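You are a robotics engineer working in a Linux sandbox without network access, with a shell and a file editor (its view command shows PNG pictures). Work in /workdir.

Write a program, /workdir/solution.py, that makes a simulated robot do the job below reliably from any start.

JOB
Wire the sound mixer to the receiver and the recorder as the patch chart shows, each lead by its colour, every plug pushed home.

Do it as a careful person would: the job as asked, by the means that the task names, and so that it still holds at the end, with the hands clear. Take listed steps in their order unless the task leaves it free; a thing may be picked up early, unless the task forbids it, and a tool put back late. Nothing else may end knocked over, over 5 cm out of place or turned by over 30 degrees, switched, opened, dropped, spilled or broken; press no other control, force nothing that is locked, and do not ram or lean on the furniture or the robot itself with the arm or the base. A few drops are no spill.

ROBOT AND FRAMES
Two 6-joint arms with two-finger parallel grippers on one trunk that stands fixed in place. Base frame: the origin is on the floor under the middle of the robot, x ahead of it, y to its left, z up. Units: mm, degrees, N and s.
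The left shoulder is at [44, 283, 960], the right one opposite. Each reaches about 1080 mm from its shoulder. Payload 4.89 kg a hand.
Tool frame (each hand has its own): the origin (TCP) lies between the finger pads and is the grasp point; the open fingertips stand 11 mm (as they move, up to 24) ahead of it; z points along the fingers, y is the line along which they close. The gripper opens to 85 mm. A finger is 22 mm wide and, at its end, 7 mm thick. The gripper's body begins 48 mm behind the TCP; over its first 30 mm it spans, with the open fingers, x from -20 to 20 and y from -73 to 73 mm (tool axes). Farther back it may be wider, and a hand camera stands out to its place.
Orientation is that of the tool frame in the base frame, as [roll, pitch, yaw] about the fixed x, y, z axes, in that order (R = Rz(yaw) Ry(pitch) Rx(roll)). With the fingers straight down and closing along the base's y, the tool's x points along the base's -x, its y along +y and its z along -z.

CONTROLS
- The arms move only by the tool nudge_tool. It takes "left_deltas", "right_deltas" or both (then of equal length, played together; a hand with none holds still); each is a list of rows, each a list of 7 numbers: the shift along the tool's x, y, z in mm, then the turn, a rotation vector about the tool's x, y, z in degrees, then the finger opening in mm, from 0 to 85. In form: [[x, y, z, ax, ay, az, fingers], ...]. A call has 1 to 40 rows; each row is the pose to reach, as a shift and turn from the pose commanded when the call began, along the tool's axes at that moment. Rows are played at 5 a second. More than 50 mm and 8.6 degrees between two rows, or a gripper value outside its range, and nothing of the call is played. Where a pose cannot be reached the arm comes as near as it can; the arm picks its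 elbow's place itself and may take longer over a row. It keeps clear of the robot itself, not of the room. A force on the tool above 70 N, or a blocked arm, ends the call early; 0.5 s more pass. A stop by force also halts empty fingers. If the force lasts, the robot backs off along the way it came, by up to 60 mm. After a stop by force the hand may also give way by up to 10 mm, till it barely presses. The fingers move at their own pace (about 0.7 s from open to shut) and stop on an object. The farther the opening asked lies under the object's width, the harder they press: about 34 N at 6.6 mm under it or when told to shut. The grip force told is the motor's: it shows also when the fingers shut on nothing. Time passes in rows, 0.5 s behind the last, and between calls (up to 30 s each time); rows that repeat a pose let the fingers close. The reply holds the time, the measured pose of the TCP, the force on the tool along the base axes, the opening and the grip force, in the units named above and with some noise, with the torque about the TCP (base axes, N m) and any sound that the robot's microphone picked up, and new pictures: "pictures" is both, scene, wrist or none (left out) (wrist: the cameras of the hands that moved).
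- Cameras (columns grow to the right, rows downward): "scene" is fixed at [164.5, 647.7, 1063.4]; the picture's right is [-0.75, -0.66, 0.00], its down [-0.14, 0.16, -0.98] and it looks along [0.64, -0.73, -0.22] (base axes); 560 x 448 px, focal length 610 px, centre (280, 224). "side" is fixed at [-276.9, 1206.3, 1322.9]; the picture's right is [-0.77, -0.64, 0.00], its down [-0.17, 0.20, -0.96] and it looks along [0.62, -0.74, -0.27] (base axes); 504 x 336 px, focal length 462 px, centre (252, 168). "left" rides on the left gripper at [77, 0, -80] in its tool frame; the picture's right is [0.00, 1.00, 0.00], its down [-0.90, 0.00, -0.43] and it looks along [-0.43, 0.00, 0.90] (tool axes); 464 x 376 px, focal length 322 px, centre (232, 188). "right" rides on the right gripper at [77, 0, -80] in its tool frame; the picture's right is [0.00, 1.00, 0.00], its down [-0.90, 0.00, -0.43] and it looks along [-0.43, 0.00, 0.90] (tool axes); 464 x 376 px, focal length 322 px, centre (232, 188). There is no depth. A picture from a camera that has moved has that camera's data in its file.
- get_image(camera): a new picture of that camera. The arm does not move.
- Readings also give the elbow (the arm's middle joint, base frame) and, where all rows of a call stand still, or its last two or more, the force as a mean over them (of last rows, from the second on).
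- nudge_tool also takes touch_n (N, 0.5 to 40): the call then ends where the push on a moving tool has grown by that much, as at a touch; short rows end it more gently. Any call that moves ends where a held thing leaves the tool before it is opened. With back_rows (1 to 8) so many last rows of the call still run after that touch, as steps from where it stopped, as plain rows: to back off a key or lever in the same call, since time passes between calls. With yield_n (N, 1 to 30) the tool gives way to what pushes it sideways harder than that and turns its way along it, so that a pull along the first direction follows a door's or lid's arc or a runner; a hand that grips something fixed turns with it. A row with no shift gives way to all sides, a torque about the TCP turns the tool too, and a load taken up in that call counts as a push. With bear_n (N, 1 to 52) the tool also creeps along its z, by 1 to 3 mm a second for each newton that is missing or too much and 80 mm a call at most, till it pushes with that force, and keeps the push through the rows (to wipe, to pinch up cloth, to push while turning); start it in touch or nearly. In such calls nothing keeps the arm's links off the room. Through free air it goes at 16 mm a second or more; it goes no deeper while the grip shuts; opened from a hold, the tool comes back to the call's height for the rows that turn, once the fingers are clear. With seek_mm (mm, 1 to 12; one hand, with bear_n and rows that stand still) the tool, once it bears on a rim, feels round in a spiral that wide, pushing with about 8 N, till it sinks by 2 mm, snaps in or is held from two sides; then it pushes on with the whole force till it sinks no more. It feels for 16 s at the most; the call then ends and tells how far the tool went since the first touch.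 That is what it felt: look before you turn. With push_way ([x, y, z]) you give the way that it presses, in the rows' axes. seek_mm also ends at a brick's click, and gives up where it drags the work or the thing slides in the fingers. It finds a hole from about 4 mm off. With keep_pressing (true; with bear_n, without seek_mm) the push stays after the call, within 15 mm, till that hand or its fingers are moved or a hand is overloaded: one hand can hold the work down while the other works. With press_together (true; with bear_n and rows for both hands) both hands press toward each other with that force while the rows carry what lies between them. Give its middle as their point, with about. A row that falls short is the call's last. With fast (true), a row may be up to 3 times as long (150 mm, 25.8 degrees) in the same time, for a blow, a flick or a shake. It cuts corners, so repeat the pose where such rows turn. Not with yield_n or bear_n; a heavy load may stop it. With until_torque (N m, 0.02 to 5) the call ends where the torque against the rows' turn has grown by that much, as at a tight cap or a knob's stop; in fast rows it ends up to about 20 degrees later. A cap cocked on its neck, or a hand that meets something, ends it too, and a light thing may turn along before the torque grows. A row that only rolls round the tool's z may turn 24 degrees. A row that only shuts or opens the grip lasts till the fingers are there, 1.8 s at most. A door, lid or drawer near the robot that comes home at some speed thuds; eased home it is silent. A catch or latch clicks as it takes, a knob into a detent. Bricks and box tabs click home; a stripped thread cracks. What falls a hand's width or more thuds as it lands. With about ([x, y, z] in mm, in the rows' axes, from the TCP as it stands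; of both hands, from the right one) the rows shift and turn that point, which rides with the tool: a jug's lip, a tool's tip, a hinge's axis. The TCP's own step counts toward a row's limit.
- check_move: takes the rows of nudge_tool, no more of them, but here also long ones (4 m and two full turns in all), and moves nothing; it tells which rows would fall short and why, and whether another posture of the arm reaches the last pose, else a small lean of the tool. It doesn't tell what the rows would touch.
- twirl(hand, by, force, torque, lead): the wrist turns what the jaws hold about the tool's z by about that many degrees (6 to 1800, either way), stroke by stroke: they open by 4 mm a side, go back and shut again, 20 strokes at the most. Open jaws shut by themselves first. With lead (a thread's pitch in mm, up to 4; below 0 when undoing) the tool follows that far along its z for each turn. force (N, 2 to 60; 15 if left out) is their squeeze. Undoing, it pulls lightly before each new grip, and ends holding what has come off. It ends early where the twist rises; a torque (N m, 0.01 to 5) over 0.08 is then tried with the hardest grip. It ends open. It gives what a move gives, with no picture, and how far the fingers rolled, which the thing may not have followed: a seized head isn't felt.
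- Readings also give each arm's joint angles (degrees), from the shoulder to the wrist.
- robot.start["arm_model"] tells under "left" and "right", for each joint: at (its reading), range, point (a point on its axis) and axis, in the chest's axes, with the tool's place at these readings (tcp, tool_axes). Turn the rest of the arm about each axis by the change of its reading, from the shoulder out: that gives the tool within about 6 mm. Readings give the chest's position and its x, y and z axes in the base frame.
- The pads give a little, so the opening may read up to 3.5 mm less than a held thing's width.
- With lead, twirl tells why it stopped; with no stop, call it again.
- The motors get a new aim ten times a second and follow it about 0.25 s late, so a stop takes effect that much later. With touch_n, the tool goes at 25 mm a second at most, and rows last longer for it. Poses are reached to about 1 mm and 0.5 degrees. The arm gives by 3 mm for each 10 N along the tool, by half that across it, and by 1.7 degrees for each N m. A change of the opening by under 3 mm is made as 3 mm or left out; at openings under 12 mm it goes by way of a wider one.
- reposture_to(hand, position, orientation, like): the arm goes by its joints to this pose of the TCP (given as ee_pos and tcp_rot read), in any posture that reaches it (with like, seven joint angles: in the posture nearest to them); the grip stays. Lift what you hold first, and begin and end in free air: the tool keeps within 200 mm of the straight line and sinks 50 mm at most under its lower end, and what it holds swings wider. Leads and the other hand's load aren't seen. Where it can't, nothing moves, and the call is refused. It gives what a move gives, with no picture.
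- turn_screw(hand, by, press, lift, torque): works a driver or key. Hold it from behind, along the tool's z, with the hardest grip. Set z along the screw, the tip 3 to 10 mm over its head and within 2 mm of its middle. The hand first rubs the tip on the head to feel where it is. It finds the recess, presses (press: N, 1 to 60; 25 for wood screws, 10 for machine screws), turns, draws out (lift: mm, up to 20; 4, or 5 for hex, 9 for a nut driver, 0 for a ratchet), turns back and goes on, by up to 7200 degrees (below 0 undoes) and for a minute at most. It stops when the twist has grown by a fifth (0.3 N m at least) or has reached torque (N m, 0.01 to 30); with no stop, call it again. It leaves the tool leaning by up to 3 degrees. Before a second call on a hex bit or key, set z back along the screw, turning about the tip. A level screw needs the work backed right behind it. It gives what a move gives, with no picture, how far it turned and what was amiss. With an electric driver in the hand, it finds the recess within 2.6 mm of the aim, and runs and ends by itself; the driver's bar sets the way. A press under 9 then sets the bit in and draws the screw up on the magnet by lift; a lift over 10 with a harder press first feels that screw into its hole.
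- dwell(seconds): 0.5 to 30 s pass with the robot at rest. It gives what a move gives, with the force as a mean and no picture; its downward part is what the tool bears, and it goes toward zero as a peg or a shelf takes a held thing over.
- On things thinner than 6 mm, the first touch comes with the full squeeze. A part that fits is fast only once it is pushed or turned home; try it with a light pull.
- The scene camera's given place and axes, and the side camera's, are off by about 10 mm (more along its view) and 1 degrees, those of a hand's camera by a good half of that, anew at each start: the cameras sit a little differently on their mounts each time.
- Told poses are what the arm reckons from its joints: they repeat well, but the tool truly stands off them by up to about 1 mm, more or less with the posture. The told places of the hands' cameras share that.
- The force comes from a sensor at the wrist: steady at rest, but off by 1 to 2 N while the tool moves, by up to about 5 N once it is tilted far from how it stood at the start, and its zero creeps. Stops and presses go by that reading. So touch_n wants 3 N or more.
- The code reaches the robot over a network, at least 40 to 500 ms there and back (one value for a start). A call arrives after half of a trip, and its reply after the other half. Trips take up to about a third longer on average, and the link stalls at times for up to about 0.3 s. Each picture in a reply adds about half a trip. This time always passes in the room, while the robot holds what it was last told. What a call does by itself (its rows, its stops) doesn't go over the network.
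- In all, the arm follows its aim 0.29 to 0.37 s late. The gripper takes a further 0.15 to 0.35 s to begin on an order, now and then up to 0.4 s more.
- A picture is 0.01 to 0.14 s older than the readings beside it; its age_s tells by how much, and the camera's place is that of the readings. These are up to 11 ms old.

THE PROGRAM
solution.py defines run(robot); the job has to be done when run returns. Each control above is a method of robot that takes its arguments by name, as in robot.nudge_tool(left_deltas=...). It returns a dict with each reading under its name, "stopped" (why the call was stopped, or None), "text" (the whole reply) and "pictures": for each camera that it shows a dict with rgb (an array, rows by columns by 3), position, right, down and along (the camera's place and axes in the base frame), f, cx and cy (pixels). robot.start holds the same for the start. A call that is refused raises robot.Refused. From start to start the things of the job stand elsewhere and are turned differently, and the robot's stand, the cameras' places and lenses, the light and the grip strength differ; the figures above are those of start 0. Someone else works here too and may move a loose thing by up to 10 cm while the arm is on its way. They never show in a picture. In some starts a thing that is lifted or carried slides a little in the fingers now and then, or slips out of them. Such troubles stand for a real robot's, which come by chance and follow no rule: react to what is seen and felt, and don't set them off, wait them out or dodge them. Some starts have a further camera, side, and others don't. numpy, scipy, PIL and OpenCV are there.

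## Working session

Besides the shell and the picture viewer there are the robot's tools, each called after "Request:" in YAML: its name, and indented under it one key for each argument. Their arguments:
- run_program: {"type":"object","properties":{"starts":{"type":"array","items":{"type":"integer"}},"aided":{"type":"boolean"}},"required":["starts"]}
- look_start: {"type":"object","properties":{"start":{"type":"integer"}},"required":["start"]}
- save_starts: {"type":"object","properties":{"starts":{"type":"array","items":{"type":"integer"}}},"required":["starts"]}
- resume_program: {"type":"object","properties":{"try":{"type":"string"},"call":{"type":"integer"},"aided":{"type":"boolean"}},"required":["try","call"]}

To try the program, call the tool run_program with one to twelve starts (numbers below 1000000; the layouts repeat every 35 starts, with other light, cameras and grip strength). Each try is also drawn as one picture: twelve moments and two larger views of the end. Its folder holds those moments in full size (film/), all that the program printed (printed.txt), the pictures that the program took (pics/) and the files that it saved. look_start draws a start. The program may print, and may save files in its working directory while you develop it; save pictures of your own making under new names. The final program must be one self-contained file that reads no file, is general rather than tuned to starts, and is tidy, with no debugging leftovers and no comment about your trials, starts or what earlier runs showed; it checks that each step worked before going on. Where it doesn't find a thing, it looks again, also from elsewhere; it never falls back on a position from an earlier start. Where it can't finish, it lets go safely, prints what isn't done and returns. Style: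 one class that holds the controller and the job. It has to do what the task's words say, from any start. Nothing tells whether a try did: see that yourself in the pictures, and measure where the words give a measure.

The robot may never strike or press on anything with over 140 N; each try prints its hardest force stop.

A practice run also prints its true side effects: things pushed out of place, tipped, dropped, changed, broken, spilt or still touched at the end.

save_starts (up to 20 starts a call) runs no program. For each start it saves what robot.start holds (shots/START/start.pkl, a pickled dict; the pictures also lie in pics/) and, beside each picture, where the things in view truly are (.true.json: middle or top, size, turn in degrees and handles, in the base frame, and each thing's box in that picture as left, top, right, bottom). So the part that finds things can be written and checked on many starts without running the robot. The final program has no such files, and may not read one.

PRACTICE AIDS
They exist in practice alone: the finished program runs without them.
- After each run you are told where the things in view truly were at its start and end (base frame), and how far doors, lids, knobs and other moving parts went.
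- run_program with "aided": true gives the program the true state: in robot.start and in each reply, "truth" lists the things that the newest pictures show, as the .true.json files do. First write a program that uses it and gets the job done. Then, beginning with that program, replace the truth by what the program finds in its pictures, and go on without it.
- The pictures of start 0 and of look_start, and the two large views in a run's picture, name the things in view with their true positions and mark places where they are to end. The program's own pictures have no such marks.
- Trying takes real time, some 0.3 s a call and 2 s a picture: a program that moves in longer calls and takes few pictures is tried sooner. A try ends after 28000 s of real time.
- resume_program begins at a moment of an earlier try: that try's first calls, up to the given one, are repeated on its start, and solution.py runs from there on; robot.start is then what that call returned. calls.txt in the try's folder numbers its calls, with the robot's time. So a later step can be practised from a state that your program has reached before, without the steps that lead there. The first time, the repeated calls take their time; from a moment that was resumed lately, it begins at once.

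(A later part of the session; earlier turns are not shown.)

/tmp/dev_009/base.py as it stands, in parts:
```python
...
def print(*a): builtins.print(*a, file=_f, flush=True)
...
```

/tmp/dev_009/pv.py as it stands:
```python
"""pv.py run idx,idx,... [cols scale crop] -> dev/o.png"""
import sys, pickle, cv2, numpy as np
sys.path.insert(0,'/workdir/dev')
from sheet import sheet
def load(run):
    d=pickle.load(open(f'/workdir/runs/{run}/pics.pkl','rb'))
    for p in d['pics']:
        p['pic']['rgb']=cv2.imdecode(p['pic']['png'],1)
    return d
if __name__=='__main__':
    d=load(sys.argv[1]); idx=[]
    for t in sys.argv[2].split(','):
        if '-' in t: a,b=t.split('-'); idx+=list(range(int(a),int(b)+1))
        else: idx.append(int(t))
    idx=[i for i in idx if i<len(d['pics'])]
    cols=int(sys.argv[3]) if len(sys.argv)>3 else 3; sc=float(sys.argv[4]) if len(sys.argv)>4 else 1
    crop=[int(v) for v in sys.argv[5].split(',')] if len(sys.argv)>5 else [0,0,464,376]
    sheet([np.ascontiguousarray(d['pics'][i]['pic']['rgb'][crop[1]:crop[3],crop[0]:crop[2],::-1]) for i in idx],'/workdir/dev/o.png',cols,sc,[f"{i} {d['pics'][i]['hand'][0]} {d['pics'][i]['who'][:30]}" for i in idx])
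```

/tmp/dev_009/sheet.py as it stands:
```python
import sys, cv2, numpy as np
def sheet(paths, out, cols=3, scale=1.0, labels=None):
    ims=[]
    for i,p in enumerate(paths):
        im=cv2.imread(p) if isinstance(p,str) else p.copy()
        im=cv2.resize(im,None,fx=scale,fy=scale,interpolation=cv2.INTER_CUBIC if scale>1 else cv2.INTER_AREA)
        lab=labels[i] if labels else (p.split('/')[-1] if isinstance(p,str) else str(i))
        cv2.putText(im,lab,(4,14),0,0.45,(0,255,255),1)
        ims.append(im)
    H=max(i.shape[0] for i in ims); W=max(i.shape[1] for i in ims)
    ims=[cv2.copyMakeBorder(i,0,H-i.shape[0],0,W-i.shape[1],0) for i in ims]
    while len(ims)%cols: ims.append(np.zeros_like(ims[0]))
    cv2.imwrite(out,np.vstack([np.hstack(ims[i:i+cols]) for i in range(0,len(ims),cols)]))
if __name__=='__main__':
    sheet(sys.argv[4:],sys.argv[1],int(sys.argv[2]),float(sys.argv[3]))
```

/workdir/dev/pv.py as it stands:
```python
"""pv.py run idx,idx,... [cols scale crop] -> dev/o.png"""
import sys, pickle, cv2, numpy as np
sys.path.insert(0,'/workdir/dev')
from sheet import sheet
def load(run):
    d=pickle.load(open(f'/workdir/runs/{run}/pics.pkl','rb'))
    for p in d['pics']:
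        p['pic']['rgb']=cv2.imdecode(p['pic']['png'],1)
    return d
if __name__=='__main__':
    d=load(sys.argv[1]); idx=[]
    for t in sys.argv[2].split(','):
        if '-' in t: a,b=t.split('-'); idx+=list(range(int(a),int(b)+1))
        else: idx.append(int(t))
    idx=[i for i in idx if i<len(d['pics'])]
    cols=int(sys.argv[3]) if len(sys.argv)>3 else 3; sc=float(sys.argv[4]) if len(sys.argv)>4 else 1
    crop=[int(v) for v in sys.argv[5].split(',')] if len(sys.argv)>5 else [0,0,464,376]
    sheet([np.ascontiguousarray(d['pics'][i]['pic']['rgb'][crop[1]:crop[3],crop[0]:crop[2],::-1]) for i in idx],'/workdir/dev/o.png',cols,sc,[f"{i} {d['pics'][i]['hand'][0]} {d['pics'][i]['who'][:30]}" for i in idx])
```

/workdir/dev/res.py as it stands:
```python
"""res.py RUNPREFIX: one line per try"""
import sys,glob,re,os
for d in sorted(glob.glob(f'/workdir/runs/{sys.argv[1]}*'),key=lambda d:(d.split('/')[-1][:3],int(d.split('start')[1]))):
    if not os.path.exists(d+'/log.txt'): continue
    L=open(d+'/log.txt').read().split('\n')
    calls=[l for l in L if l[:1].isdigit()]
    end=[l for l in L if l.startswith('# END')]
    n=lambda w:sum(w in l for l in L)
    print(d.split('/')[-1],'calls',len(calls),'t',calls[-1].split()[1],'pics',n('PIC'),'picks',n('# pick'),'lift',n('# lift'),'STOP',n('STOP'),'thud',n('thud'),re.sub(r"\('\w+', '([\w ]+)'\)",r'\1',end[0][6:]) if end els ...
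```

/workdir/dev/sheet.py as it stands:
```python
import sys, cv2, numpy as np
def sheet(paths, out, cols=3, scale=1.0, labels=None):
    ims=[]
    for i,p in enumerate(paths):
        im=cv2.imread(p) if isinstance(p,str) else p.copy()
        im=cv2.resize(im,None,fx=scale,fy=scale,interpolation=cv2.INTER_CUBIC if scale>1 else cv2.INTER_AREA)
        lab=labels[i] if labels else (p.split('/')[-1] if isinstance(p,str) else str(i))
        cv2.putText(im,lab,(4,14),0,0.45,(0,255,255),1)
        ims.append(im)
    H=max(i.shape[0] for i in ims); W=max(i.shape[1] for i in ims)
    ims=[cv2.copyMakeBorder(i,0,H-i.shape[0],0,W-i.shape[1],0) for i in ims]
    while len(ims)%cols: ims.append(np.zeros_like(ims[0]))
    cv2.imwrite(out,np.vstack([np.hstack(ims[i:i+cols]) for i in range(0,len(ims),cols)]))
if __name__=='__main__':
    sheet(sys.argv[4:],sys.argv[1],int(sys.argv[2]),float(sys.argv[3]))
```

Request:
run_program:
  starts: [35,38,40,42,46,47,50,53,54,55,56,58]
  aided: true

```text
start 35: the program ran to its end; ended at 885 s after 396 calls; force stops 0; side effects: none; picture: runs/013_start35/film.png
truly, at the start (base frame, mm): red jack lead middle [691.0, 92.0, 743.0]; red jack plug middle [680.0, 324.0, 747.0], turned 3.0 degrees; red jack plug middle [701.0, -141.0, 747.0], turned 3.0 degrees; yellow jack lead middle [635.0, -19.0, 743.0]; yellow jack plug middle [633.0, 214.0, 747.0], turned 1.0 degrees; yellow jack plug middle [637.0, -252.0, 747.0], turned 1.0 degrees; green jack lead middle [766.0, 60.0, 743.0]; green jack plug middle [756.0, 293.0, 747.0], turned 3.0 degrees; green jack plug middle [775.0, -173.0, 747.0], turned 3.0 degrees; white jack lead middle [679.0, -111.0, 743.0]; white jack plug middle [670.0, 122.0,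 747.0], turned 3.0 degrees; white jack plug middle [688.0, -344.0, 747.0], turned 3.0 degrees; blue jack lead middle [736.0, -76.0, 743.0]; blue jack plug middle [741.0, 157.0, 747.0], turned -1.0 degrees; blue jack plug middle [732.0, -309.0, 747.0], turned -1.0 degrees; sound recorder middle [870.0, -230.0, 780.0], turned -90.0 degrees
truly, at the end (base frame, mm): red jack lead middle [693.0, 181.0, 762.0]; red jack plug middle [806.0, 309.0, 780.0], turned -76.0 degrees; red jack plug middle [806.0, 66.0, 780.0], turned 96.0 degrees; yellow jack lead middle [693.0, 135.0, 765.0]; yellow jack plug middle [806.0, 260.0, 780.0], turned -8.0 degrees; yellow jack plug middle [806.0, 16.0, 780.0], turned 99.0 degrees; green jack lead middle [689.0, 185.0, 757.0]; green jack plug middle [806.0, 210.0, 780.0], turned 78.0 degrees; green jack plug middle [806.0, 116.0, 780.0], turned 91.0 degrees; white jack lead middle [683.0, -121.0, 760.0]; white jack plug middle [806.0, -34.0, 780.0], turned 56.0 degrees; white jack plug middle [806.0, -200.0, 780.0], turned 147.0 degrees; blue jack lead middle [685.0, -181.0, 760.0]; blue jack plug middle [806.0, -84.0, 780.0], turned 22.0 degrees; blue jack plug middle [806.0, -260.0, 780.0], turned -110.0 degrees; battery box middle [680.0, -845.0, 754.0], turned -98.0 degrees

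start 38: the program ran to its end; ended at 822 s after 400 calls; force stops 0; side effects: none; picture: runs/013_start38/film.png
truly, at the start (base frame, mm): red jack lead middle [763.0, 45.0, 743.0]; red jack plug middle [768.0, 278.0, 747.0], turned -1.0 degrees; red jack plug middle [758.0, -188.0, 747.0], turned -1.0 degrees; yellow jack lead middle [690.0, 43.0, 743.0]; yellow jack plug middle [682.0, 276.0, 747.0], turned 3.0 degrees; yellow jack plug middle [699.0, -190.0, 747.0], turned 3.0 degrees; green jack lead middle [826.0, 17.0, 743.0]; green jack plug middle [823.0, 250.0, 747.0], turned 1.0 degrees; green jack plug middle [829.0, -216.0, 747.0], turned 1.0 degrees; white jack lead middle [722.0, -118.0, 743.0]; white jack plug middle [722.0, 115.0, 747.0], turned 0.0 degrees; white jack plug middle [721.0, -351.0, 747.0], turned 0.0 degrees; blue jack lead middle [776.0, -106.0, 743.0]; blue jack plug middle [783.0, 127.0, 747.0], turned -1.0 degrees; blue jack plug middle [768.0, -338.0, 747.0], turned -1.0 degrees; microphone receiver middle [918.0, 210.0, 780.0], turned -92.0 degrees
truly, at the end (base frame, mm): red jack lead middle [745.0, 131.0, 759.0]; red jack plug middle [856.0, 259.0, 780.0], turned -71.0 degrees; red jack plug middle [856.0, 10.0, 780.0], turned 101.0 degrees; yellow jack lead middle [743.0, 80.0, 766.0]; yellow jack plug middle [856.0, 209.0, 780.0], turned -88.0 degrees; yellow jack plug middle [856.0, -40.0, 780.0], turned 93.0 degrees; green jack lead middle [730.0, 106.0, 760.0]; green jack plug middle [856.0, 159.0, 780.0], turned -89.0 degrees; green jack plug middle [856.0, 60.0, 780.0], turned 92.0 degrees; white jack lead middle [732.0, -170.0, 761.0]; white jack plug middle [856.0, -90.0, 780.0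], turned -12.0 degrees; white jack plug middle [856.0, -246.0, 780.0], turned -92.0 degrees; blue jack lead middle [733.0, -227.0, 759.0]; blue jack plug middle [856.0, -140.0, 780.0], turned 89.0 degrees; blue jack plug middle [856.0, -306.0, 780.0], turned -93.0 degrees

start 40: the program ran to its end; ended at 852 s after 409 calls; force stops 0; side effects: none; picture: runs/013_start40/film.png
truly, at the start (base frame, mm): red jack lead middle [742.0, 7.0, 743.0]; red jack plug middle [737.0, 240.0, 747.0], turned 3.0 degrees; red jack plug middle [729.0, -225.0, 747.0], turned -4.0 degrees; yellow jack lead middle [687.0, 9.0, 743.0]; yellow jack plug middle [677.0, 242.0, 747.0], turned 3.0 degrees; yellow jack plug middle [697.0, -224.0, 747.0], turned 3.0 degrees; green jack lead middle [829.0, -3.0, 743.0]; green jack plug middle [835.0, 230.0, 747.0], turned -1.0 degrees; green jack plug middle [822.0, -236.0, 747.0], turned -1.0 degrees; white jack lead middle [726.0, -88.0, 743.0]; white jack plug middle [733.0, 145.0, 747.0], turned -2.0 degrees; white jack plug middle [718.0, -321.0, 747.0], turned -1.0 degrees; blue jack lead middle [769.0, -139.0, 743.0]; blue jack plug middle [777.0, 93.0, 747.0], turned -1.0 degrees; blue jack plug middle [761.0, -372.0, 747.0], turned -1.0 degrees; sound recorder middle [913.0, -283.0, 780.0], turned -88.0 degrees
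truly, at the end (base frame, mm): red jack lead middle [745.0, 131.0, 759.0]; red jack plug middle [856.0, 260.0, 780.0], turned -63.0 degrees; red jack plug middle [856.0, 10.0, 780.0], turned 101.0 degrees; yellow jack lead middle [744.0, 80.0, 765.0]; yellow jack plug middle [856.0, 210.0, 780.0], turned -23.0 degrees; yellow jack plug middle [856.0, -40.0, 780.0], turned 91.0 degrees; green jack lead middle [730.0, 105.0, 759.0]; green jack plug middle [856.0, 160.0, 780.0], turned -19.0 degrees; green jack plug middle [856.0, 60.0, 780.0], turned 92.0 degrees; white jack lead middle [733.0, -177.0, 760.0]; white jack plug middle [856.0, -90.0, 780.0], turned 48.0 degrees; white jack plug middle [856.0, -253.0, 780.0], turned 102.0 degrees; blue jack lead middle [734.0, -235.0, 759.0]; blue jack plug middle [856.0, -140.0, 780.0], turned -77.0 degrees; blue jack plug middle [856.0, -313.0, 780.0], turned -91.0 degrees

start 42: the program ran to its end; ended at 860 s after 404 calls; force stops 0; side effects: none; picture: runs/013_start42/film.png
truly, at the start (base frame, mm): red jack lead middle [755.0, 114.0, 743.0]; red jack plug middle [754.0, 347.0, 747.0], turned 1.0 degrees; red jack plug middle [755.0, -119.0, 747.0], turned 1.0 degrees; yellow jack lead middle [680.0, 103.0, 743.0]; yellow jack plug middle [676.0, 336.0, 747.0], turned 1.0 degrees; yellow jack plug middle [684.0, -130.0, 747.0], turned 1.0 degrees; green jack lead middle [811.0, 131.0, 743.0]; green jack plug middle [816.0, 364.0, 747.0], turned -1.0 degrees; green jack plug middle [805.0, -102.0, 747.0], turned -1.0 degrees; white jack lead middle [719.0, 20.0, 743.0]; white jack plug middle [724.0, 253.0, 747.0], turned -1.0 degrees; white jack plug middle [714.0, -213.0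, 747.0], turned -1.0 degrees; blue jack lead middle [782.0, 18.0, 743.0]; blue jack plug middle [800.0, 250.0, 747.0], turned -4.0 degrees; blue jack plug middle [765.0, -214.0, 747.0], turned -4.0 degrees; microphone receiver middle [920.0, 310.0, 780.0], turned -90.0 degrees
truly, at the end (base frame, mm): red jack lead middle [747.0, 228.0, 759.0]; red jack plug middle [856.0, 360.0, 780.0], turned 47.0 degrees; red jack plug middle [856.0, 102.0, 780.0], turned -157.0 degrees; yellow jack lead middle [745.0, 177.0, 766.0]; yellow jack plug middle [856.0, 310.0, 780.0], turned 47.0 degrees; yellow jack plug middle [856.0, 52.0, 780.0], turned 138.0 degrees; green jack lead middle [730.0, 202.0, 760.0]; green jack plug middle [856.0, 260.0, 780.0], turned -76.0 degrees; green jack plug middle [856.0, 152.0, 780.0], turned 92.0 degrees; white jack lead middle [732.0, -77.0, 761.0]; white jack plug middle [856.0, 2.0, 780.0], turned -73.0 degrees; white jack plug middle [856.0, -150.0, 780.0], turned -109.0 degrees; blue jack lead middle [733.0, -137.0, 760.0]; blue jack plug middle [856.0, -48.0, 780.0], turned 79.0 degrees; blue jack plug middle [856.0, -210.0, 780.0], turned 109.0 degrees; battery box middle [730.0, -795.0, 754.0], turned -98.0 degrees

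start 46: the program ran to its end; ended at 841 s after 402 calls; force stops 0; side effects: none; picture: runs/013_start46/film.png
truly, at the start (base frame, mm): red jack lead middle [747.0, 76.0, 743.0]; red jack plug middle [755.0, 309.0, 747.0], turned -1.0 degrees; red jack plug middle [739.0, -157.0, 747.0], turned -1.0 degrees; yellow jack lead middle [680.0, 114.0, 743.0]; yellow jack plug middle [683.0, 347.0, 747.0], turned 0.0 degrees; yellow jack plug middle [676.0, -119.0, 747.0], turned 0.0 degrees; green jack lead middle [826.0, 78.0, 743.0]; green jack plug middle [825.0, 311.0, 747.0], turned 1.0 degrees; green jack plug middle [828.0, -155.0, 747.0], turned 1.0 degrees; white jack lead middle [724.0, -15.0, 743.0]; white jack plug middle [716.0, 218.0, 747.0], turned 2.0 degrees; white jack plug middle [732.0, -248.0, 747.0], turned 2.0 degrees; blue jack lead middle [810.0, -97.0, 743.0]; blue jack plug middle [794.0, 136.0, 747.0], turned 4.0 degrees; blue jack plug middle [825.0, -329.0, 747.0], turned 4.0 degrees; microphone receiver middle [920.0, 260.0, 780.0], turned -90.0 degrees
truly, at the end (base frame, mm): red jack lead middle [745.0, 181.0, 759.0]; red jack plug middle [856.0, 310.0, 780.0], turned -36.0 degrees; red jack plug middle [856.0, 60.0, 780.0], turned 98.0 degrees; yellow jack lead middle [743.0, 130.0, 766.0]; yellow jack plug middle [856.0, 260.0, 780.0], turned -90.0 degrees; yellow jack plug middle [856.0, 10.0, 780.0], turned -92.0 degrees; green jack lead middle [730.0, 156.0, 759.0]; green jack plug middle [856.0, 210.0, 780.0], turned -73.0 degrees; green jack plug middle [856.0, 110.0, 780.0], turned 92.0 degrees; white jack lead middle [733.0, -123.0, 760.0]; white jack plug middle [856.0, -40.0, 780.0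], turned 72.0 degrees; white jack plug middle [856.0, -200.0, 780.0], turned 154.0 degrees; blue jack lead middle [734.0, -183.0, 759.0]; blue jack plug middle [856.0, -90.0, 780.0], turned 88.0 degrees; blue jack plug middle [856.0, -259.0, 780.0], turned -104.0 degrees

start 47: the program ran to its end; ended at 963 s after 446 calls; force stops 0; side effects: none; picture: runs/013_start47/film.png
truly, at the start (base frame, mm): red jack lead middle [747.0, -9.0, 743.0]; red jack plug middle [736.0, 224.0, 747.0], turned 3.0 degrees; red jack plug middle [757.0, -242.0, 747.0], turned 3.0 degrees; yellow jack lead middle [680.0, -70.0, 743.0]; yellow jack plug middle [687.0, 163.0, 747.0], turned -1.0 degrees; yellow jack plug middle [673.0, -303.0, 747.0], turned -1.0 degrees; green jack lead middle [828.0, 16.0, 743.0]; green jack plug middle [829.0, 249.0, 747.0], turned 0.0 degrees; green jack plug middle [826.0, -217.0, 747.0], turned 0.0 degrees; white jack lead middle [728.0, -193.0, 743.0]; white jack plug middle [726.0, 40.0, 747.0], turned 1.0 degrees; white jack plug middle [731.0, -426.0, 747.0], turned 1.0 degrees; blue jack lead middle [781.0, -135.0, 743.0]; blue jack plug middle [785.0, 97.0, 747.0], turned -1.0 degrees; blue jack plug middle [776.0, -368.0, 747.0], turned -1.0 degrees; sound recorder middle [914.0, -330.0, 780.0], turned -86.0 degrees
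truly, at the end (base frame, mm): red jack lead middle [747.0, 77.0, 759.0]; red jack plug middle [856.0, 210.0, 780.0], turned -50.0 degrees; red jack plug middle [856.0, -48.0, 780.0], turned 92.0 degrees; yellow jack lead middle [745.0, 27.0, 766.0]; yellow jack plug middle [856.0, 160.0, 780.0], turned -58.0 degrees; yellow jack plug middle [856.0, -98.0, 780.0], turned 92.0 degrees; green jack lead middle [730.0, 51.0, 759.0]; green jack plug middle [856.0, 110.0, 780.0], turned -73.0 degrees; green jack plug middle [856.0, 2.0, 780.0], turned 91.0 degrees; white jack lead middle [732.0, -229.0, 760.0]; white jack plug middle [856.0, -148.0, 780.0], turned -66.0 degrees; white jack plug middle [856.0, -299.0, 780.0], turned -115.0 degrees; blue jack lead middle [734.0, -290.0, 760.0]; blue jack plug middle [856.0, -198.0, 780.0], turned 59.0 degrees; blue jack plug middle [856.0, -359.0, 780.0], turned -121.0 degrees

start 50: the program ran to its end; ended at 905 s after 401 calls; force stops 0; side effects: none; picture: runs/013_start50/film.png
truly, at the start (base frame, mm): red jack lead middle [728.0, 209.0, 743.0]; red jack plug middle [739.0, 442.0, 747.0], turned -2.0 degrees; red jack plug middle [716.0, -24.0, 747.0], turned -2.0 degrees; yellow jack lead middle [647.0, 225.0, 743.0]; yellow jack plug middle [650.0, 458.0, 747.0], turned 0.0 degrees; yellow jack plug middle [643.0, -8.0, 747.0], turned 0.0 degrees; green jack lead middle [774.0, 110.0, 743.0]; green jack plug middle [774.0, 343.0, 747.0], turned 0.0 degrees; green jack plug middle [774.0, -123.0, 747.0], turned 0.0 degrees; white jack lead middle [666.0, -7.0, 743.0]; white jack plug middle [675.0, 226.0, 747.0], turned -2.0 degrees; white jack plug middle [658.0, -240.0,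 747.0], turned -2.0 degrees; blue jack lead middle [741.0, -58.0, 743.0]; blue jack plug middle [735.0, 175.0, 747.0], turned 2.0 degrees; blue jack plug middle [746.0, -291.0, 747.0], turned 2.0 degrees; microphone receiver middle [858.0, 304.0, 780.0], turned -91.0 degrees
truly, at the end (base frame, mm): red jack lead middle [694.0, 229.0, 759.0]; red jack plug middle [806.0, 356.0, 780.0], turned -87.0 degrees; red jack plug middle [806.0, 110.0, 780.0], turned 109.0 degrees; yellow jack lead middle [693.0, 178.0, 766.0]; yellow jack plug middle [806.0, 306.0, 780.0], turned -89.0 degrees; yellow jack plug middle [806.0, 60.0, 780.0], turned 119.0 degrees; green jack lead middle [680.0, 207.0, 760.0]; green jack plug middle [806.0, 256.0, 780.0], turned -82.0 degrees; green jack plug middle [806.0, 160.0, 780.0], turned 91.0 degrees; white jack lead middle [684.0, -79.0, 761.0]; white jack plug middle [806.0, 10.0, 780.0], turned 74.0 degrees; white jack plug middle [806.0, -162.0, 780.0], turned -124.0 degrees; blue jack lead middle [685.0, -135.0, 760.0]; blue jack plug middle [806.0, -40.0, 780.0], turned 35.0 degrees; blue jack plug middle [806.0, -221.0, 780.0], turned -94.0 degrees; battery box middle [680.0, -795.0, 754.0], turned -98.0 degrees

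start 53: the program ran to its end; ended at 883 s after 404 calls; force stops 0; side effects: none; picture: runs/013_start53/film.png
truly, at the start (base frame, mm): red jack lead middle [707.0, 30.0, 743.0]; red jack plug middle [701.0, 263.0, 747.0], turned 2.0 degrees; red jack plug middle [712.0, -203.0, 747.0], turned 2.0 degrees; yellow jack lead middle [636.0, -43.0, 743.0]; yellow jack plug middle [628.0, 190.0, 747.0], turned 2.0 degrees; yellow jack plug middle [643.0, -276.0, 747.0], turned 3.0 degrees; green jack lead middle [768.0, -21.0, 743.0]; green jack plug middle [765.0, 212.0, 747.0], turned 1.0 degrees; green jack plug middle [770.0, -254.0, 747.0], turned 1.0 degrees; white jack lead middle [673.0, -5.0, 743.0]; white jack plug middle [670.0, 228.0, 747.0], turned 1.0 degrees; white jack plug middle [676.0, -238.0, 747.0], turned 1.0 degrees; blue jack lead middle [735.0, -192.0, 743.0]; blue jack plug middle [749.0, 41.0, 747.0], turned -3.0 degrees; blue jack plug middle [720.0, -424.0, 747.0], turned -3.0 degrees; sound recorder middle [870.0, -330.0, 780.0], turned -90.0 degrees
truly, at the end (base frame, mm): red jack lead middle [695.0, 81.0, 759.0]; red jack plug middle [806.0, 210.0, 780.0], turned 1.0 degrees; red jack plug middle [806.0, -40.0, 780.0], turned 91.0 degrees; yellow jack lead middle [693.0, 30.0, 766.0]; yellow jack plug middle [806.0, 160.0, 780.0], turned -88.0 degrees; yellow jack plug middle [806.0, -90.0, 780.0], turned 150.0 degrees; green jack lead middle [680.0, 55.0, 760.0]; green jack plug middle [806.0, 110.0, 780.0], turned -88.0 degrees; green jack plug middle [806.0, 10.0, 780.0], turned 92.0 degrees; white jack lead middle [683.0, -223.0, 760.0]; white jack plug middle [806.0, -140.0, 780.0], turned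 56.0 degrees; white jack plug middle [806.0, -300.0, 780.0], turned -93.0 degrees; blue jack lead middle [684.0, -283.0, 759.0]; blue jack plug middle [806.0, -190.0, 780.0], turned -79.0 degrees; blue jack plug middle [806.0, -360.0, 780.0], turned -91.0 degrees

start 54: the program ran to its end; ended at 1007 s after 419 calls; force stops 0; side effects: none; picture: runs/013_start54/film.png
truly, at the start (base frame, mm): red jack lead middle [745.0, 63.0, 743.0]; red jack plug middle [750.0, 296.0, 747.0], turned -1.0 degrees; red jack plug middle [741.0, -170.0, 747.0], turned 0.0 degrees; yellow jack lead middle [673.0, 45.0, 743.0]; yellow jack plug middle [676.0, 278.0, 747.0], turned 0.0 degrees; yellow jack plug middle [670.0, -188.0, 747.0], turned 0.0 degrees; green jack lead middle [824.0, 64.0, 743.0]; green jack plug middle [826.0, 297.0, 747.0], turned 0.0 degrees; green jack plug middle [822.0, -169.0, 747.0], turned 0.0 degrees; white jack lead middle [730.0, -149.0, 743.0]; white jack plug middle [713.0, 83.0, 747.0], turned 6.0 degrees; white jack plug middle [749.0, -381.0, 747.0], turned 6.0 degrees; blue jack lead middle [790.0, -51.0, 743.0]; blue jack plug middle [788.0, 182.0, 747.0], turned 1.0 degrees; blue jack plug middle [793.0, -284.0, 747.0], turned 1.0 degrees; microphone receiver middle [913.0, 265.0, 780.0], turned -91.0 degrees
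truly, at the end (base frame, mm): red jack lead middle [747.0, 185.0, 759.0]; red jack plug middle [856.0, 315.0, 780.0], turned 89.0 degrees; red jack plug middle [856.0, 60.0, 780.0], turned 143.0 degrees; yellow jack lead middle [745.0, 133.0, 766.0]; yellow jack plug middle [856.0, 265.0, 780.0], turned 61.0 degrees; yellow jack plug middle [856.0, 10.0, 780.0], turned 100.0 degrees; green jack lead middle [730.0, 157.0, 760.0]; green jack plug middle [856.0, 215.0, 780.0], turned -83.0 degrees; green jack plug middle [856.0, 110.0, 780.0], turned 92.0 degrees; white jack lead middle [732.0, -122.0, 760.0]; white jack plug middle [856.0, -40.0, 780.0], turned 76.0 degrees; white jack plug middle [856.0, -191.0, 780.0], turned 153.0 degrees; blue jack lead middle [733.0, -182.0, 760.0]; blue jack plug middle [856.0, -90.0, 780.0], turned -89.0 degrees; blue jack plug middle [856.0, -251.0, 780.0], turned -92.0 degrees

start 55: the program ran to its end; ended at 864 s after 394 calls; force stops 0; side effects: none; picture: runs/013_start55/film.png
truly, at the start (base frame, mm): red jack lead middle [746.0, 123.0, 743.0]; red jack plug middle [741.0, 356.0, 747.0], turned 2.0 degrees; red jack plug middle [745.0, -110.0, 747.0], turned 1.0 degrees; yellow jack lead middle [681.0, 111.0, 743.0]; yellow jack plug middle [681.0, 344.0, 747.0], turned 0.0 degrees; yellow jack plug middle [680.0, -122.0, 747.0], turned 0.0 degrees; green jack lead middle [824.0, 110.0, 743.0]; green jack plug middle [824.0, 343.0, 747.0], turned 0.0 degrees; green jack plug middle [824.0, -123.0, 747.0], turned 0.0 degrees; white jack lead middle [720.0, -33.0, 743.0]; white jack plug middle [736.0, 200.0, 747.0], turned -5.0 degrees; white jack plug middle [709.0, -266.0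, 747.0], turned -3.0 degrees; blue jack lead middle [794.0, -2.0, 743.0]; blue jack plug middle [800.0, 230.0, 747.0], turned -1.0 degrees; blue jack plug middle [788.0, -235.0, 747.0], turned -1.0 degrees
truly, at the end (base frame, mm): red jack lead middle [745.0, 239.0, 759.0]; red jack plug middle [856.0, 368.0, 780.0], turned -50.0 degrees; red jack plug middle [856.0, 119.0, 780.0], turned -107.0 degrees; yellow jack lead middle [745.0, 191.0, 761.0]; yellow jack plug middle [856.0, 318.0, 780.0], turned -9.0 degrees; yellow jack plug middle [856.0, 69.0, 780.0], turned -106.0 degrees; green jack lead middle [730.0, 212.0, 761.0]; green jack plug middle [856.0, 268.0, 780.0], turned -82.0 degrees; green jack plug middle [856.0, 169.0, 780.0], turned 91.0 degrees; white jack lead middle [734.0, -69.0, 760.0]; white jack plug middle [856.0, 19.0, 780.0], turned -61.0 degrees; white jack plug middle [856.0, -150.0, 780.0], turned -109.0 degrees; blue jack lead middle [735.0, -129.0, 759.0]; blue jack plug middle [856.0, -31.0, 780.0], turned 88.0 degrees; blue jack plug middle [856.0, -210.0, 780.0], turned -158.0 degrees; battery box middle [730.0, -795.0, 754.0], turned -98.0 degrees

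start 56: the program ran to its end; ended at 896 s after 400 calls; force stops 0; side effects: none; picture: runs/013_start56/film.png
truly, at the start (base frame, mm): red jack lead middle [743.0, 6.0, 743.0]; red jack plug middle [739.0, 239.0, 747.0], turned 2.0 degrees; red jack plug middle [746.0, -227.0, 747.0], turned 2.0 degrees; yellow jack lead middle [680.0, 53.0, 743.0]; yellow jack plug middle [677.0, 286.0, 747.0], turned 1.0 degrees; yellow jack plug middle [683.0, -180.0, 747.0], turned 1.0 degrees; green jack lead middle [832.0, 6.0, 743.0]; green jack plug middle [834.0, 239.0, 747.0], turned 0.0 degrees; green jack plug middle [830.0, -227.0, 747.0], turned 0.0 degrees; white jack lead middle [727.0, -87.0, 743.0]; white jack plug middle [728.0, 146.0, 747.0], turned 0.0 degrees; white jack plug middle [727.0, -320.0, 747.0], turned 0.0 degrees; blue jack lead middle [802.0, -162.0, 743.0]; blue jack plug middle [801.0, 71.0, 747.0], turned 1.0 degrees; blue jack plug middle [801.0, -395.0, 747.0], turned 1.0 degrees
truly, at the end (base frame, mm): red jack lead middle [744.0, 127.0, 764.0]; red jack plug middle [856.0, 260.0, 780.0], turned -89.0 degrees; red jack plug middle [856.0, 13.0, 780.0], turned -92.0 degrees; yellow jack lead middle [743.0, 83.0, 765.0]; yellow jack plug middle [856.0, 209.0, 780.0], turned 38.0 degrees; yellow jack plug middle [856.0, -37.0, 780.0], turned 92.0 degrees; green jack lead middle [737.0, 128.0, 757.0]; green jack plug middle [856.0, 160.0, 780.0], turned -84.0 degrees; green jack plug middle [856.0, 63.0, 780.0], turned 91.0 degrees; white jack lead middle [732.0, -169.0, 760.0]; white jack plug middle [856.0, -87.0, 780.0], turned -52.0 degrees; white jack plug middle [856.0, -240.0, 780.0], turned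 -104.0 degrees; blue jack lead middle [734.0, -230.0, 759.0]; blue jack plug middle [856.0, -137.0, 780.0], turned 87.0 degrees; blue jack plug middle [856.0, -300.0, 780.0], turned -146.0 degrees

start 58: the program ran to its end; ended at 951 s after 421 calls; force stops 0; side effects: none; picture: runs/013_start58/film.png
truly, at the start (base frame, mm): red jack lead middle [704.0, 80.0, 743.0]; red jack plug middle [719.0, 313.0, 747.0], turned -3.0 degrees; red jack plug middle [688.0, -152.0, 747.0], turned -3.0 degrees; yellow jack lead middle [648.0, 136.0, 743.0]; yellow jack plug middle [667.0, 369.0, 747.0], turned -4.0 degrees; yellow jack plug middle [629.0, -96.0, 747.0], turned -4.0 degrees; green jack lead middle [772.0, 45.0, 743.0]; green jack plug middle [771.0, 278.0, 747.0], turned 1.0 degrees; green jack plug middle [773.0, -188.0, 747.0], turned 1.0 degrees; white jack lead middle [681.0, -81.0, 743.0]; white jack plug middle [676.0, 152.0, 747.0], turned 2.0 degrees; white jack plug middle [687.0, -314.0, 747.0], turned 2.0 degrees; blue jack lead middle [730.0, -68.0, 743.0]; blue jack plug middle [736.0, 165.0, 747.0], turned -1.0 degrees; blue jack plug middle [723.0, -301.0, 747.0], turned -1.0 degrees; sound recorder middle [862.0, -220.0, 780.0], turned -93.0 degrees
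truly, at the end (base frame, mm): red jack lead middle [695.0, 180.0, 760.0]; red jack plug middle [806.0, 309.0, 780.0], turned -89.0 degrees; red jack plug middle [806.0, 60.0, 780.0], turned -131.0 degrees; yellow jack lead middle [693.0, 130.0, 766.0]; yellow jack plug middle [806.0, 259.0, 780.0], turned -72.0 degrees; yellow jack plug middle [806.0, 10.0, 780.0], turned 105.0 degrees; green jack lead middle [680.0, 156.0, 760.0]; green jack plug middle [806.0, 210.0, 780.0], turned -82.0 degrees; green jack plug middle [806.0, 110.0, 780.0], turned 91.0 degrees; white jack lead middle [682.0, -118.0, 761.0]; white jack plug middle [806.0, -40.0, 780.0], turned 71.0 degrees; white jack plug middle [806.0, -190.0, 780.0], turned 109.0 degrees; blue jack lead middle [682.0, -174.0, 760.0]; blue jack plug middle [806.0, -90.0, 780.0], turned -67.0 degrees; blue jack plug middle [806.0, -249.0, 780.0], turned -128.0 degrees; battery box middle [680.0, -845.0, 754.0], turned -98.0 degrees
```

```bash
cd /workdir; python dev/res.py 013; cat runs/013_start47/printed.txt | head; python dev/lg.py 013_start47 | cut -c1-420 | tail -22
```

```text
013_start35 calls 396 t 885.3 pics 80 picks 15 lift 0 STOP 0 thud 0 filled 10 tries {} real 620
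013_start38 calls 400 t 822.3 pics 82 picks 15 lift 0 STOP 0 thud 0 filled 10 tries {} real 589
013_start40 calls 409 t 852.4 pics 84 picks 15 lift 0 STOP 0 thud 0 filled 10 tries {} real 574
013_start42 calls 404 t 859.9 pics 82 picks 15 lift 0 STOP 0 thud 0 filled 10 tries {} real 604
013_start46 calls 402 t 841.3 pics 82 picks 15 lift 0 STOP 0 thud 0 filled 10 tries {} real 573
013_start47 calls 446 t 963.2 pics 90 picks 17 lift 0 STOP 1 thud 0 filled 10 tries {BOOM: 2} real 662
013_start50 calls 401 t 904.7 pics 82 picks 15 lift 0 STOP 0 thud 0 filled 10 tries {} real 602
013_start53 calls 404 t 882.5 pics 82 picks 15 lift 0 STOP 0 thud 0 filled 10 tries {} real 613
013_start54 calls 419 t 1006.9 pics 85 picks 16 lift 0 STOP 0 thud 0 filled 10 tries {IN 2: 2} real 655
013_start55 calls 394 t 864.0 pics 80 picks 15 lift 0 STOP 0 thud 0 filled 10 tries {} real 582
013_start56 calls 400 t 895.6 pics 82 picks 15 lift 0 STOP 0 thud 0 filled 10 tries {} real 606
013_start58 calls 421 t 950.9 pics 86 picks 15 lift 0 STOP 0 thud 0 filled 10 tries {} real 634
@46 p20 calibration left 23 [1.2 -6.8 -1.3 0.3 0.4 -0.1 780.5 854.7 -97.3 -0.3 859.8 160.6 0 ] [0.1 0.2 0.3] | see21:b785/86/89(0.9),y686/153/88(0.9),r736/214/93(0.79),g830/240/91(0.7),w727/26/90(0.66) | see22:b776/-358/-92(0.9),w730/-417/-90(0.87),y673/-292/-92(0.8),r756/-229/-87(0.8),g825/-203/-90(0.69) | see23:w731/-416/-90(0.82)
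@54 p23 LEFT [730.7 -416.4 746 -89.5] r r0 t0 c0.0 [0, 0] landed 0 22 -0.2 closed24 0.6 | see25:b776/-359/-91(0.91)
@72 p25 RIGHT [776.5 -358.7 746 -91 ] r r0 t0 c0.0 [0, 0] landed 0 22 -0.2 closed26 0.2 | see27:y685/154/88(0.89),r736/214/94(0.85)
@91 p27 GUEST [685.3 154.1 747.2 88 ] l r0 t0 c0.0 [0, 0] landed 0 22 -0.8 closed28 -0.7 | see29:r735/215/95(0.84)
@109 p29 HOST [735.4 214.6 747.2 95 ] l r0 t0 c0.0 [0, 40] landed -24 18 -0.6 closed30 -0.1 | see31:g829/240/88(0.76)
@128 p31 BOOM [828.8 240 747.2 88 ] l r-20 t0 c20.0 [0, 0] landed 0 22 -0.5 closed32 -0.4 <STOP@136> | see33:r760/397/90(0.9) | see34:y706/373/91(0.85),r760/398/90(0.84),g826/234/88(0.74) | see35:g825/239/89(0.76)
@147 p35 BOOM [824.7 239.1 747.2 89 ] l r-17 t0 c17.0 [0, 0] landed 0 22 -0.5 closed36 -1.1 | see37:b781/-171/91(0.81),r754/-47/-91(0.75)
@165 p37 OUT R [780.8 -171.1 746 91 ] r r0 t0 c0.0 [0, 0] landed 0 22 -0.3 closed38 0.4 h0.2 box39[854.4 -97.7 -0.3] 0.83 h0.0 entered 12.3 pushed T 24.9 | see41:y683/-68/-94(0.85),r754/-44/-92(0.81),w726/-147/91(0.67)
@188 p41 OUT L [725.9 -147.1 746 91 ] r r0 t0 c0.0 [0, 0] landed 0 22 -0.3 closed42 0.6 h0.0 box43[857.8 -99.4 1.1] 0.93 h-0.3 entered 12.2 pushed T 19.4 | see45:g815/-22/-88(0.91),r754/-48/-92(0.8)
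@212 p45 IN 1 [814.6 -22.5 747.2 -87.5] l r14 t0 c16.3 [0, 2] landed 0 22 -0.6 closed46 -0.4 h0.6 box47[857.9 -98.8 1.2] 0.73 h-0.3 entered 11.6 pushed T 24.1 | see49:r755/-48/-92(0.86)
@234 p49 IN 2 [754.6 -48 747.2 -91.5] l r0 t0 c5.3 [0, 8] landed 0 22 -0.8 closed50 0.0 h0.0 box51[860.8 -96.9 0.1] 0.92 h0.0 entered 12.0 pushed T 19.0 | see53:y683/-72/-95(0.93)
@257 p53 IN 3 [683.2 -71.5 747.2 -95 ] l r0 t10 c7.6 [0, 0] landed 0 22 -0.8 closed54 -0.7 h0.2 box55[860.8 -97.2 0 ] 0.93 h0.6 entered 11.6 pushed T 19.3 | see57: | see58:y691/252/84(0.85),r746/302/76(0.84),g799/353/70(0.78) | see59:g798/354/69(0.85)
@286 p59 BOOM [798.5 354 747.2 69 ] l r0 t0 c0.0 [0, 0] landed 0 22 -0.8 closed60 -0.4 h-1.3 box61[858.9 160.4 -0.2] 0.91 h-1.5 | see63:g797/355/68(0.84)
@312 p63 BOOM [796.6 354.7 747.2 68 ] l r0 t0 c0.0 [0, 0] landed 0 22 -0.9 closed64 0.4 h0.0 box65[859.9 161 0.2] 0.9 h-0.3 entered 11.7 pushed T 20.1 | see67:r746/305/76(0.91) | see68:y655/193/69(0.91),r747/305/76(0.86) | see69:y654/195/69(0.95)
@341 p69 GUEST [654.3 194.8 747.2 69 ] l r0 t0 c0.0 [0, 23] landed 0 22 -0.8 closed70 -1.0 h0.2 box71[860 160.1 0.5] 0.92 h0.2 entered 11.5 pushed T 19.7 | see73:r746/305/76(0.87)
@364 p73 HOST [746 305.1 747.2 76 ] l r0 t0 c0.0 [0, 2] landed 0 22 -0.7 closed74 0.4 h-0.3 box75[860 160.3 0.5] 0.9 h-0.5 entered 12.1 pushed T 20.3 | see77: | see78:b774/-560/-76(0.84),w720/-512/-80(0.74) | see79:w720/-513/-82(0.84),b775/-561/-74(0.8)
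@394 p79 LEFT [720.5 -513.3 746 -81.5] r r0 t0 c0.0 [0, 0] landed 0 22 -0.2 closed80 0.6 h0.0 box81[854 -333.4 3.6] 0.89 h-0.1 entered 11.8 pushed T 28.7 | see83:b775/-560/-76(0.9)
@417 p83 RIGHT [774.6 -560.5 746 -75.5] r r0 t0 c0.0 [0, 2] landed 0 22 -0.2 closed84 0.4 h0.2 box85[860.6 -328.3 -0.2] 0.91 h-0.1 entered 11.7 pushed T 19.4 box87[860.4 -97.6 0 ] 0.97
@439 p87 gaps {IN 2: -0.6, IN 1: -0.8, OUT R: -0.4, OUT L: -0.6, IN 3: -0.2} box88[861 160.5 0.1] 0.96
@442 p88 gaps {HOST: -0.4, GUEST: -0.4, BOOM: -0.2} box89[860.9 -328.3 -0.4] 0.97
@445 p89 gaps {RIGHT: -0.6, LEFT: -0.2}
@446 p89 END filled 10 tries {BOOM: 2} real 662
```

View /workdir/runs/013_start47/film.png

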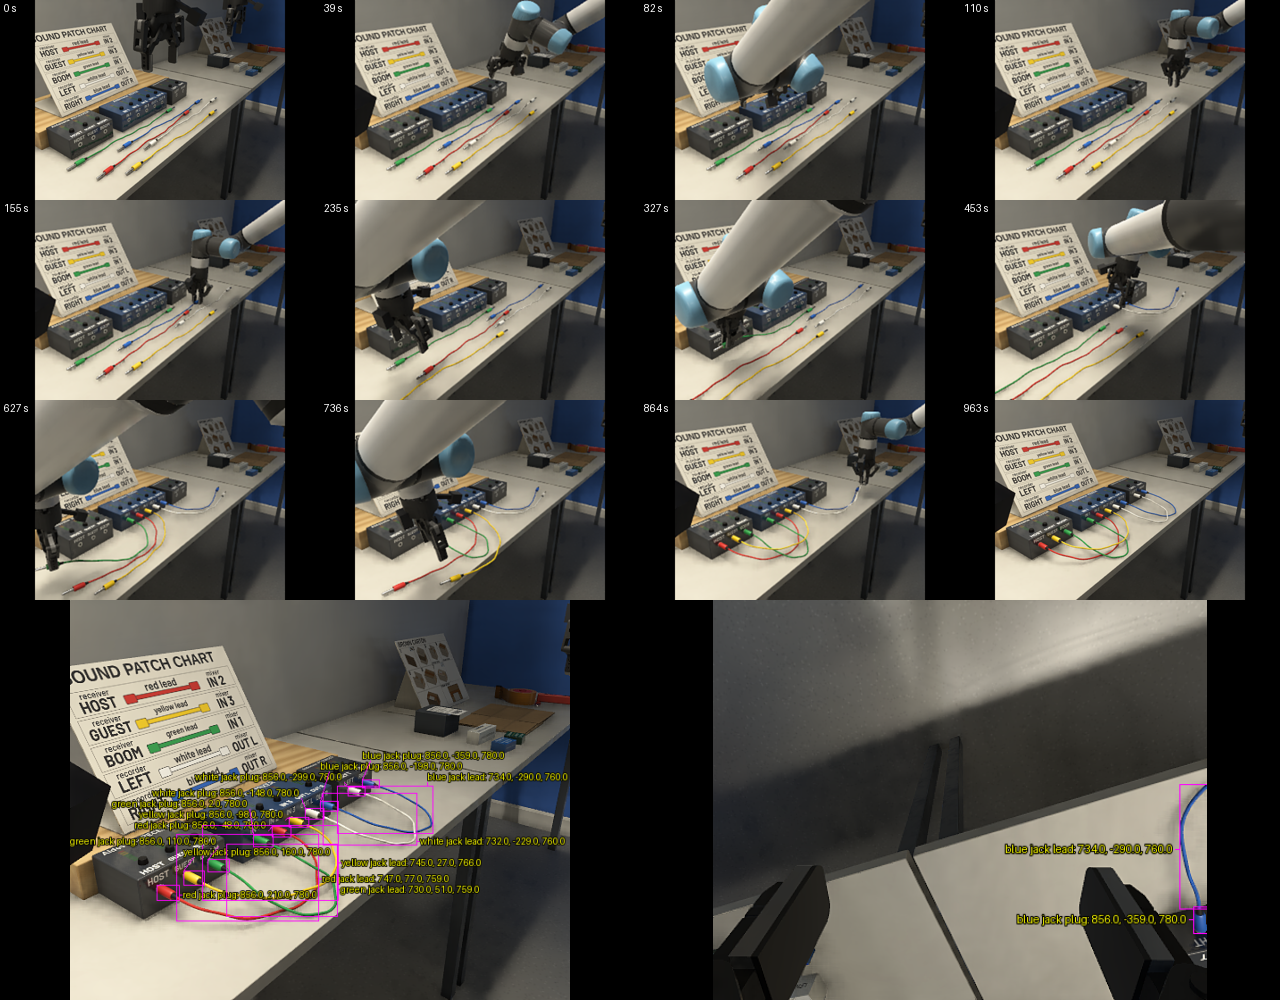

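```bash
cd /workdir && cat > dev/edge.py <<'EOF'
import sys,glob,re,numpy as np
for d in sorted(glob.glob(f'/workdir/runs/{sys.argv[1]}*')):
    T=open(d+'/log.txt').read()
    m=re.findall(r'# box mixer \[(.*?)\]',T)[-1]; b=np.array(m.split(),float); a=np.radians(b[2]); fr=np.array([[np.cos(a),np.sin(a)],[-np.sin(a),np.cos(a)]])
    out=[]
    for l in T.split('\n'):
        if l.startswith('# pick'):
            s=re.search(r"'([\w ]+)'\) \[(.*?)\]",l); p=np.array(s[2].split(),float); q=fr@(p[:2]-b[:2])
            if q[0]<-165: out.append(f'{s[1]}:{q[0]:.0f}/{q[1]:.0f}')
    print(d.split('/')[-1],' '.join(out))
EOF
python dev/edge.py 01[23]; python dev/pv.py 013_start47 53,57,58,63,67,68,69,73 4 1; python dev/lg.py 013_start47 130 140
```

```text
012_start10 GUEST:-173/266 IN 3:-173/25 GUEST:-197/300
012_start13 GUEST:-169/238 IN 3:-172/28 GUEST:-201/291
012_start17 GUEST:-169/174
012_start2 GUEST:-186/284 IN 3:-173/27 GUEST:-200/301
012_start22 HOST:-185/361
012_start30 GUEST:-185/275 IN 3:-177/29
012_start31 OUT L:-173/-54
012_start32 GUEST:-190/293 IN 3:-174/29 GUEST:-174/322
012_start34 IN 3:-169/27 GUEST:-197/294
012_start4 GUEST:-192/313 IN 3:-179/27 GUEST:-166/357
012_start6 
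012_start9 LEFT:-184/-250 GUEST:-180/301 GUEST:-197/301
013_start35 GUEST:-178/188 IN 3:-172/22 GUEST:-177/340
013_start38 GUEST:-178/307 GUEST:-194/300
013_start40 GUEST:-184/273 IN 3:-165/21 GUEST:-199/300
013_start42 GUEST:-187/274 IN 3:-175/24 GUEST:-199/301
013_start46 GUEST:-178/328 IN 3:-178/27 GUEST:-199/300
013_start47 GUEST:-175/252 IN 3:-177/26 GUEST:-206/292
013_start50 GUEST:-194/297
013_start53 GUEST:-183/272 IN 3:-168/22 GUEST:-198/300
013_start54 GUEST:-185/259 IN 3:-180/28 GUEST:-196/299
013_start55 GUEST:-180/267 IN 3:-177/26 GUEST:-175/351
013_start56 GUEST:-183/314 IN 3:-177/17 GUEST:-192/333
013_start58 IN 3:-172/24 GUEST:-196/301
130 279.7 l land<pick<draw [809.5 239.6 801.8 88 -19.8 -0.5] F [1.2 1.6 -0.7] w 22.1 
131 281.6 l land<pick<draw [818 239.2 776.6 88.4 -20.1 0 ] F [1.2 1.4 -1 ] w 22.1 
132 283.8 l land<pick<draw [821.1 239.7 767.9 87.7 -19.8 0.3] F [0.8 1 0.1] w 21.6 TOUCH 
 landed 0 22 -0.5
133 284.8 l pick<draw<patch [820.9 239.7 767.9 87.9 -20.2 0 ] F [1.4 1.6 0.9] w 21.6 
134 286.8 l set_fingers<close_on<pick<draw [820.7 239.3 767.7 87.8 -20.2 0 ] F [0.8 1.4 -0.6] w 13.2 
135 287.7 l view<close_on<pick [820.8 239.3 767.7 87.8 -20.2 0 ] F [0.8 1.1 -0.7] w 13.2 PIC32 
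 closed -0.4 (left, middle=([-1., -0., 22]), roll=-20.1, tilt=0.0, taken_at=([828.8, 240 , 747.2, 88 ]))
136 291.0 l carry<pick<draw [801.8 223.6 828.5 87.8 -20.2 0 ] F [0.7 1.1 -1.6] w 0.0 STOP stopped in row 2 (left hand): the held thing left the tool; the commanded pose is now the measured one 
137 293.0 l set_fingers<release<lay_down<draw [801.7 223.6 828.9 87.8 -20.2 0 ] F [0.8 0.7 -1.3] w 22.1 
138 294.0 l release<lay_down [789.2 221 861 87.8 -20.3 0 ] F [1.3 0.6 -1.7] w 22.1 
139 296.2 l travel<look [815.1 474.6 865.1 90 0.1 -12 ] F [-0.1 1 -0.2] w 84.8 
140 298.5 l travel<look [815.6 474.6 827.3 90 0.1 -11.9] F [-0.6 1 -0.1] w 84.8 
```

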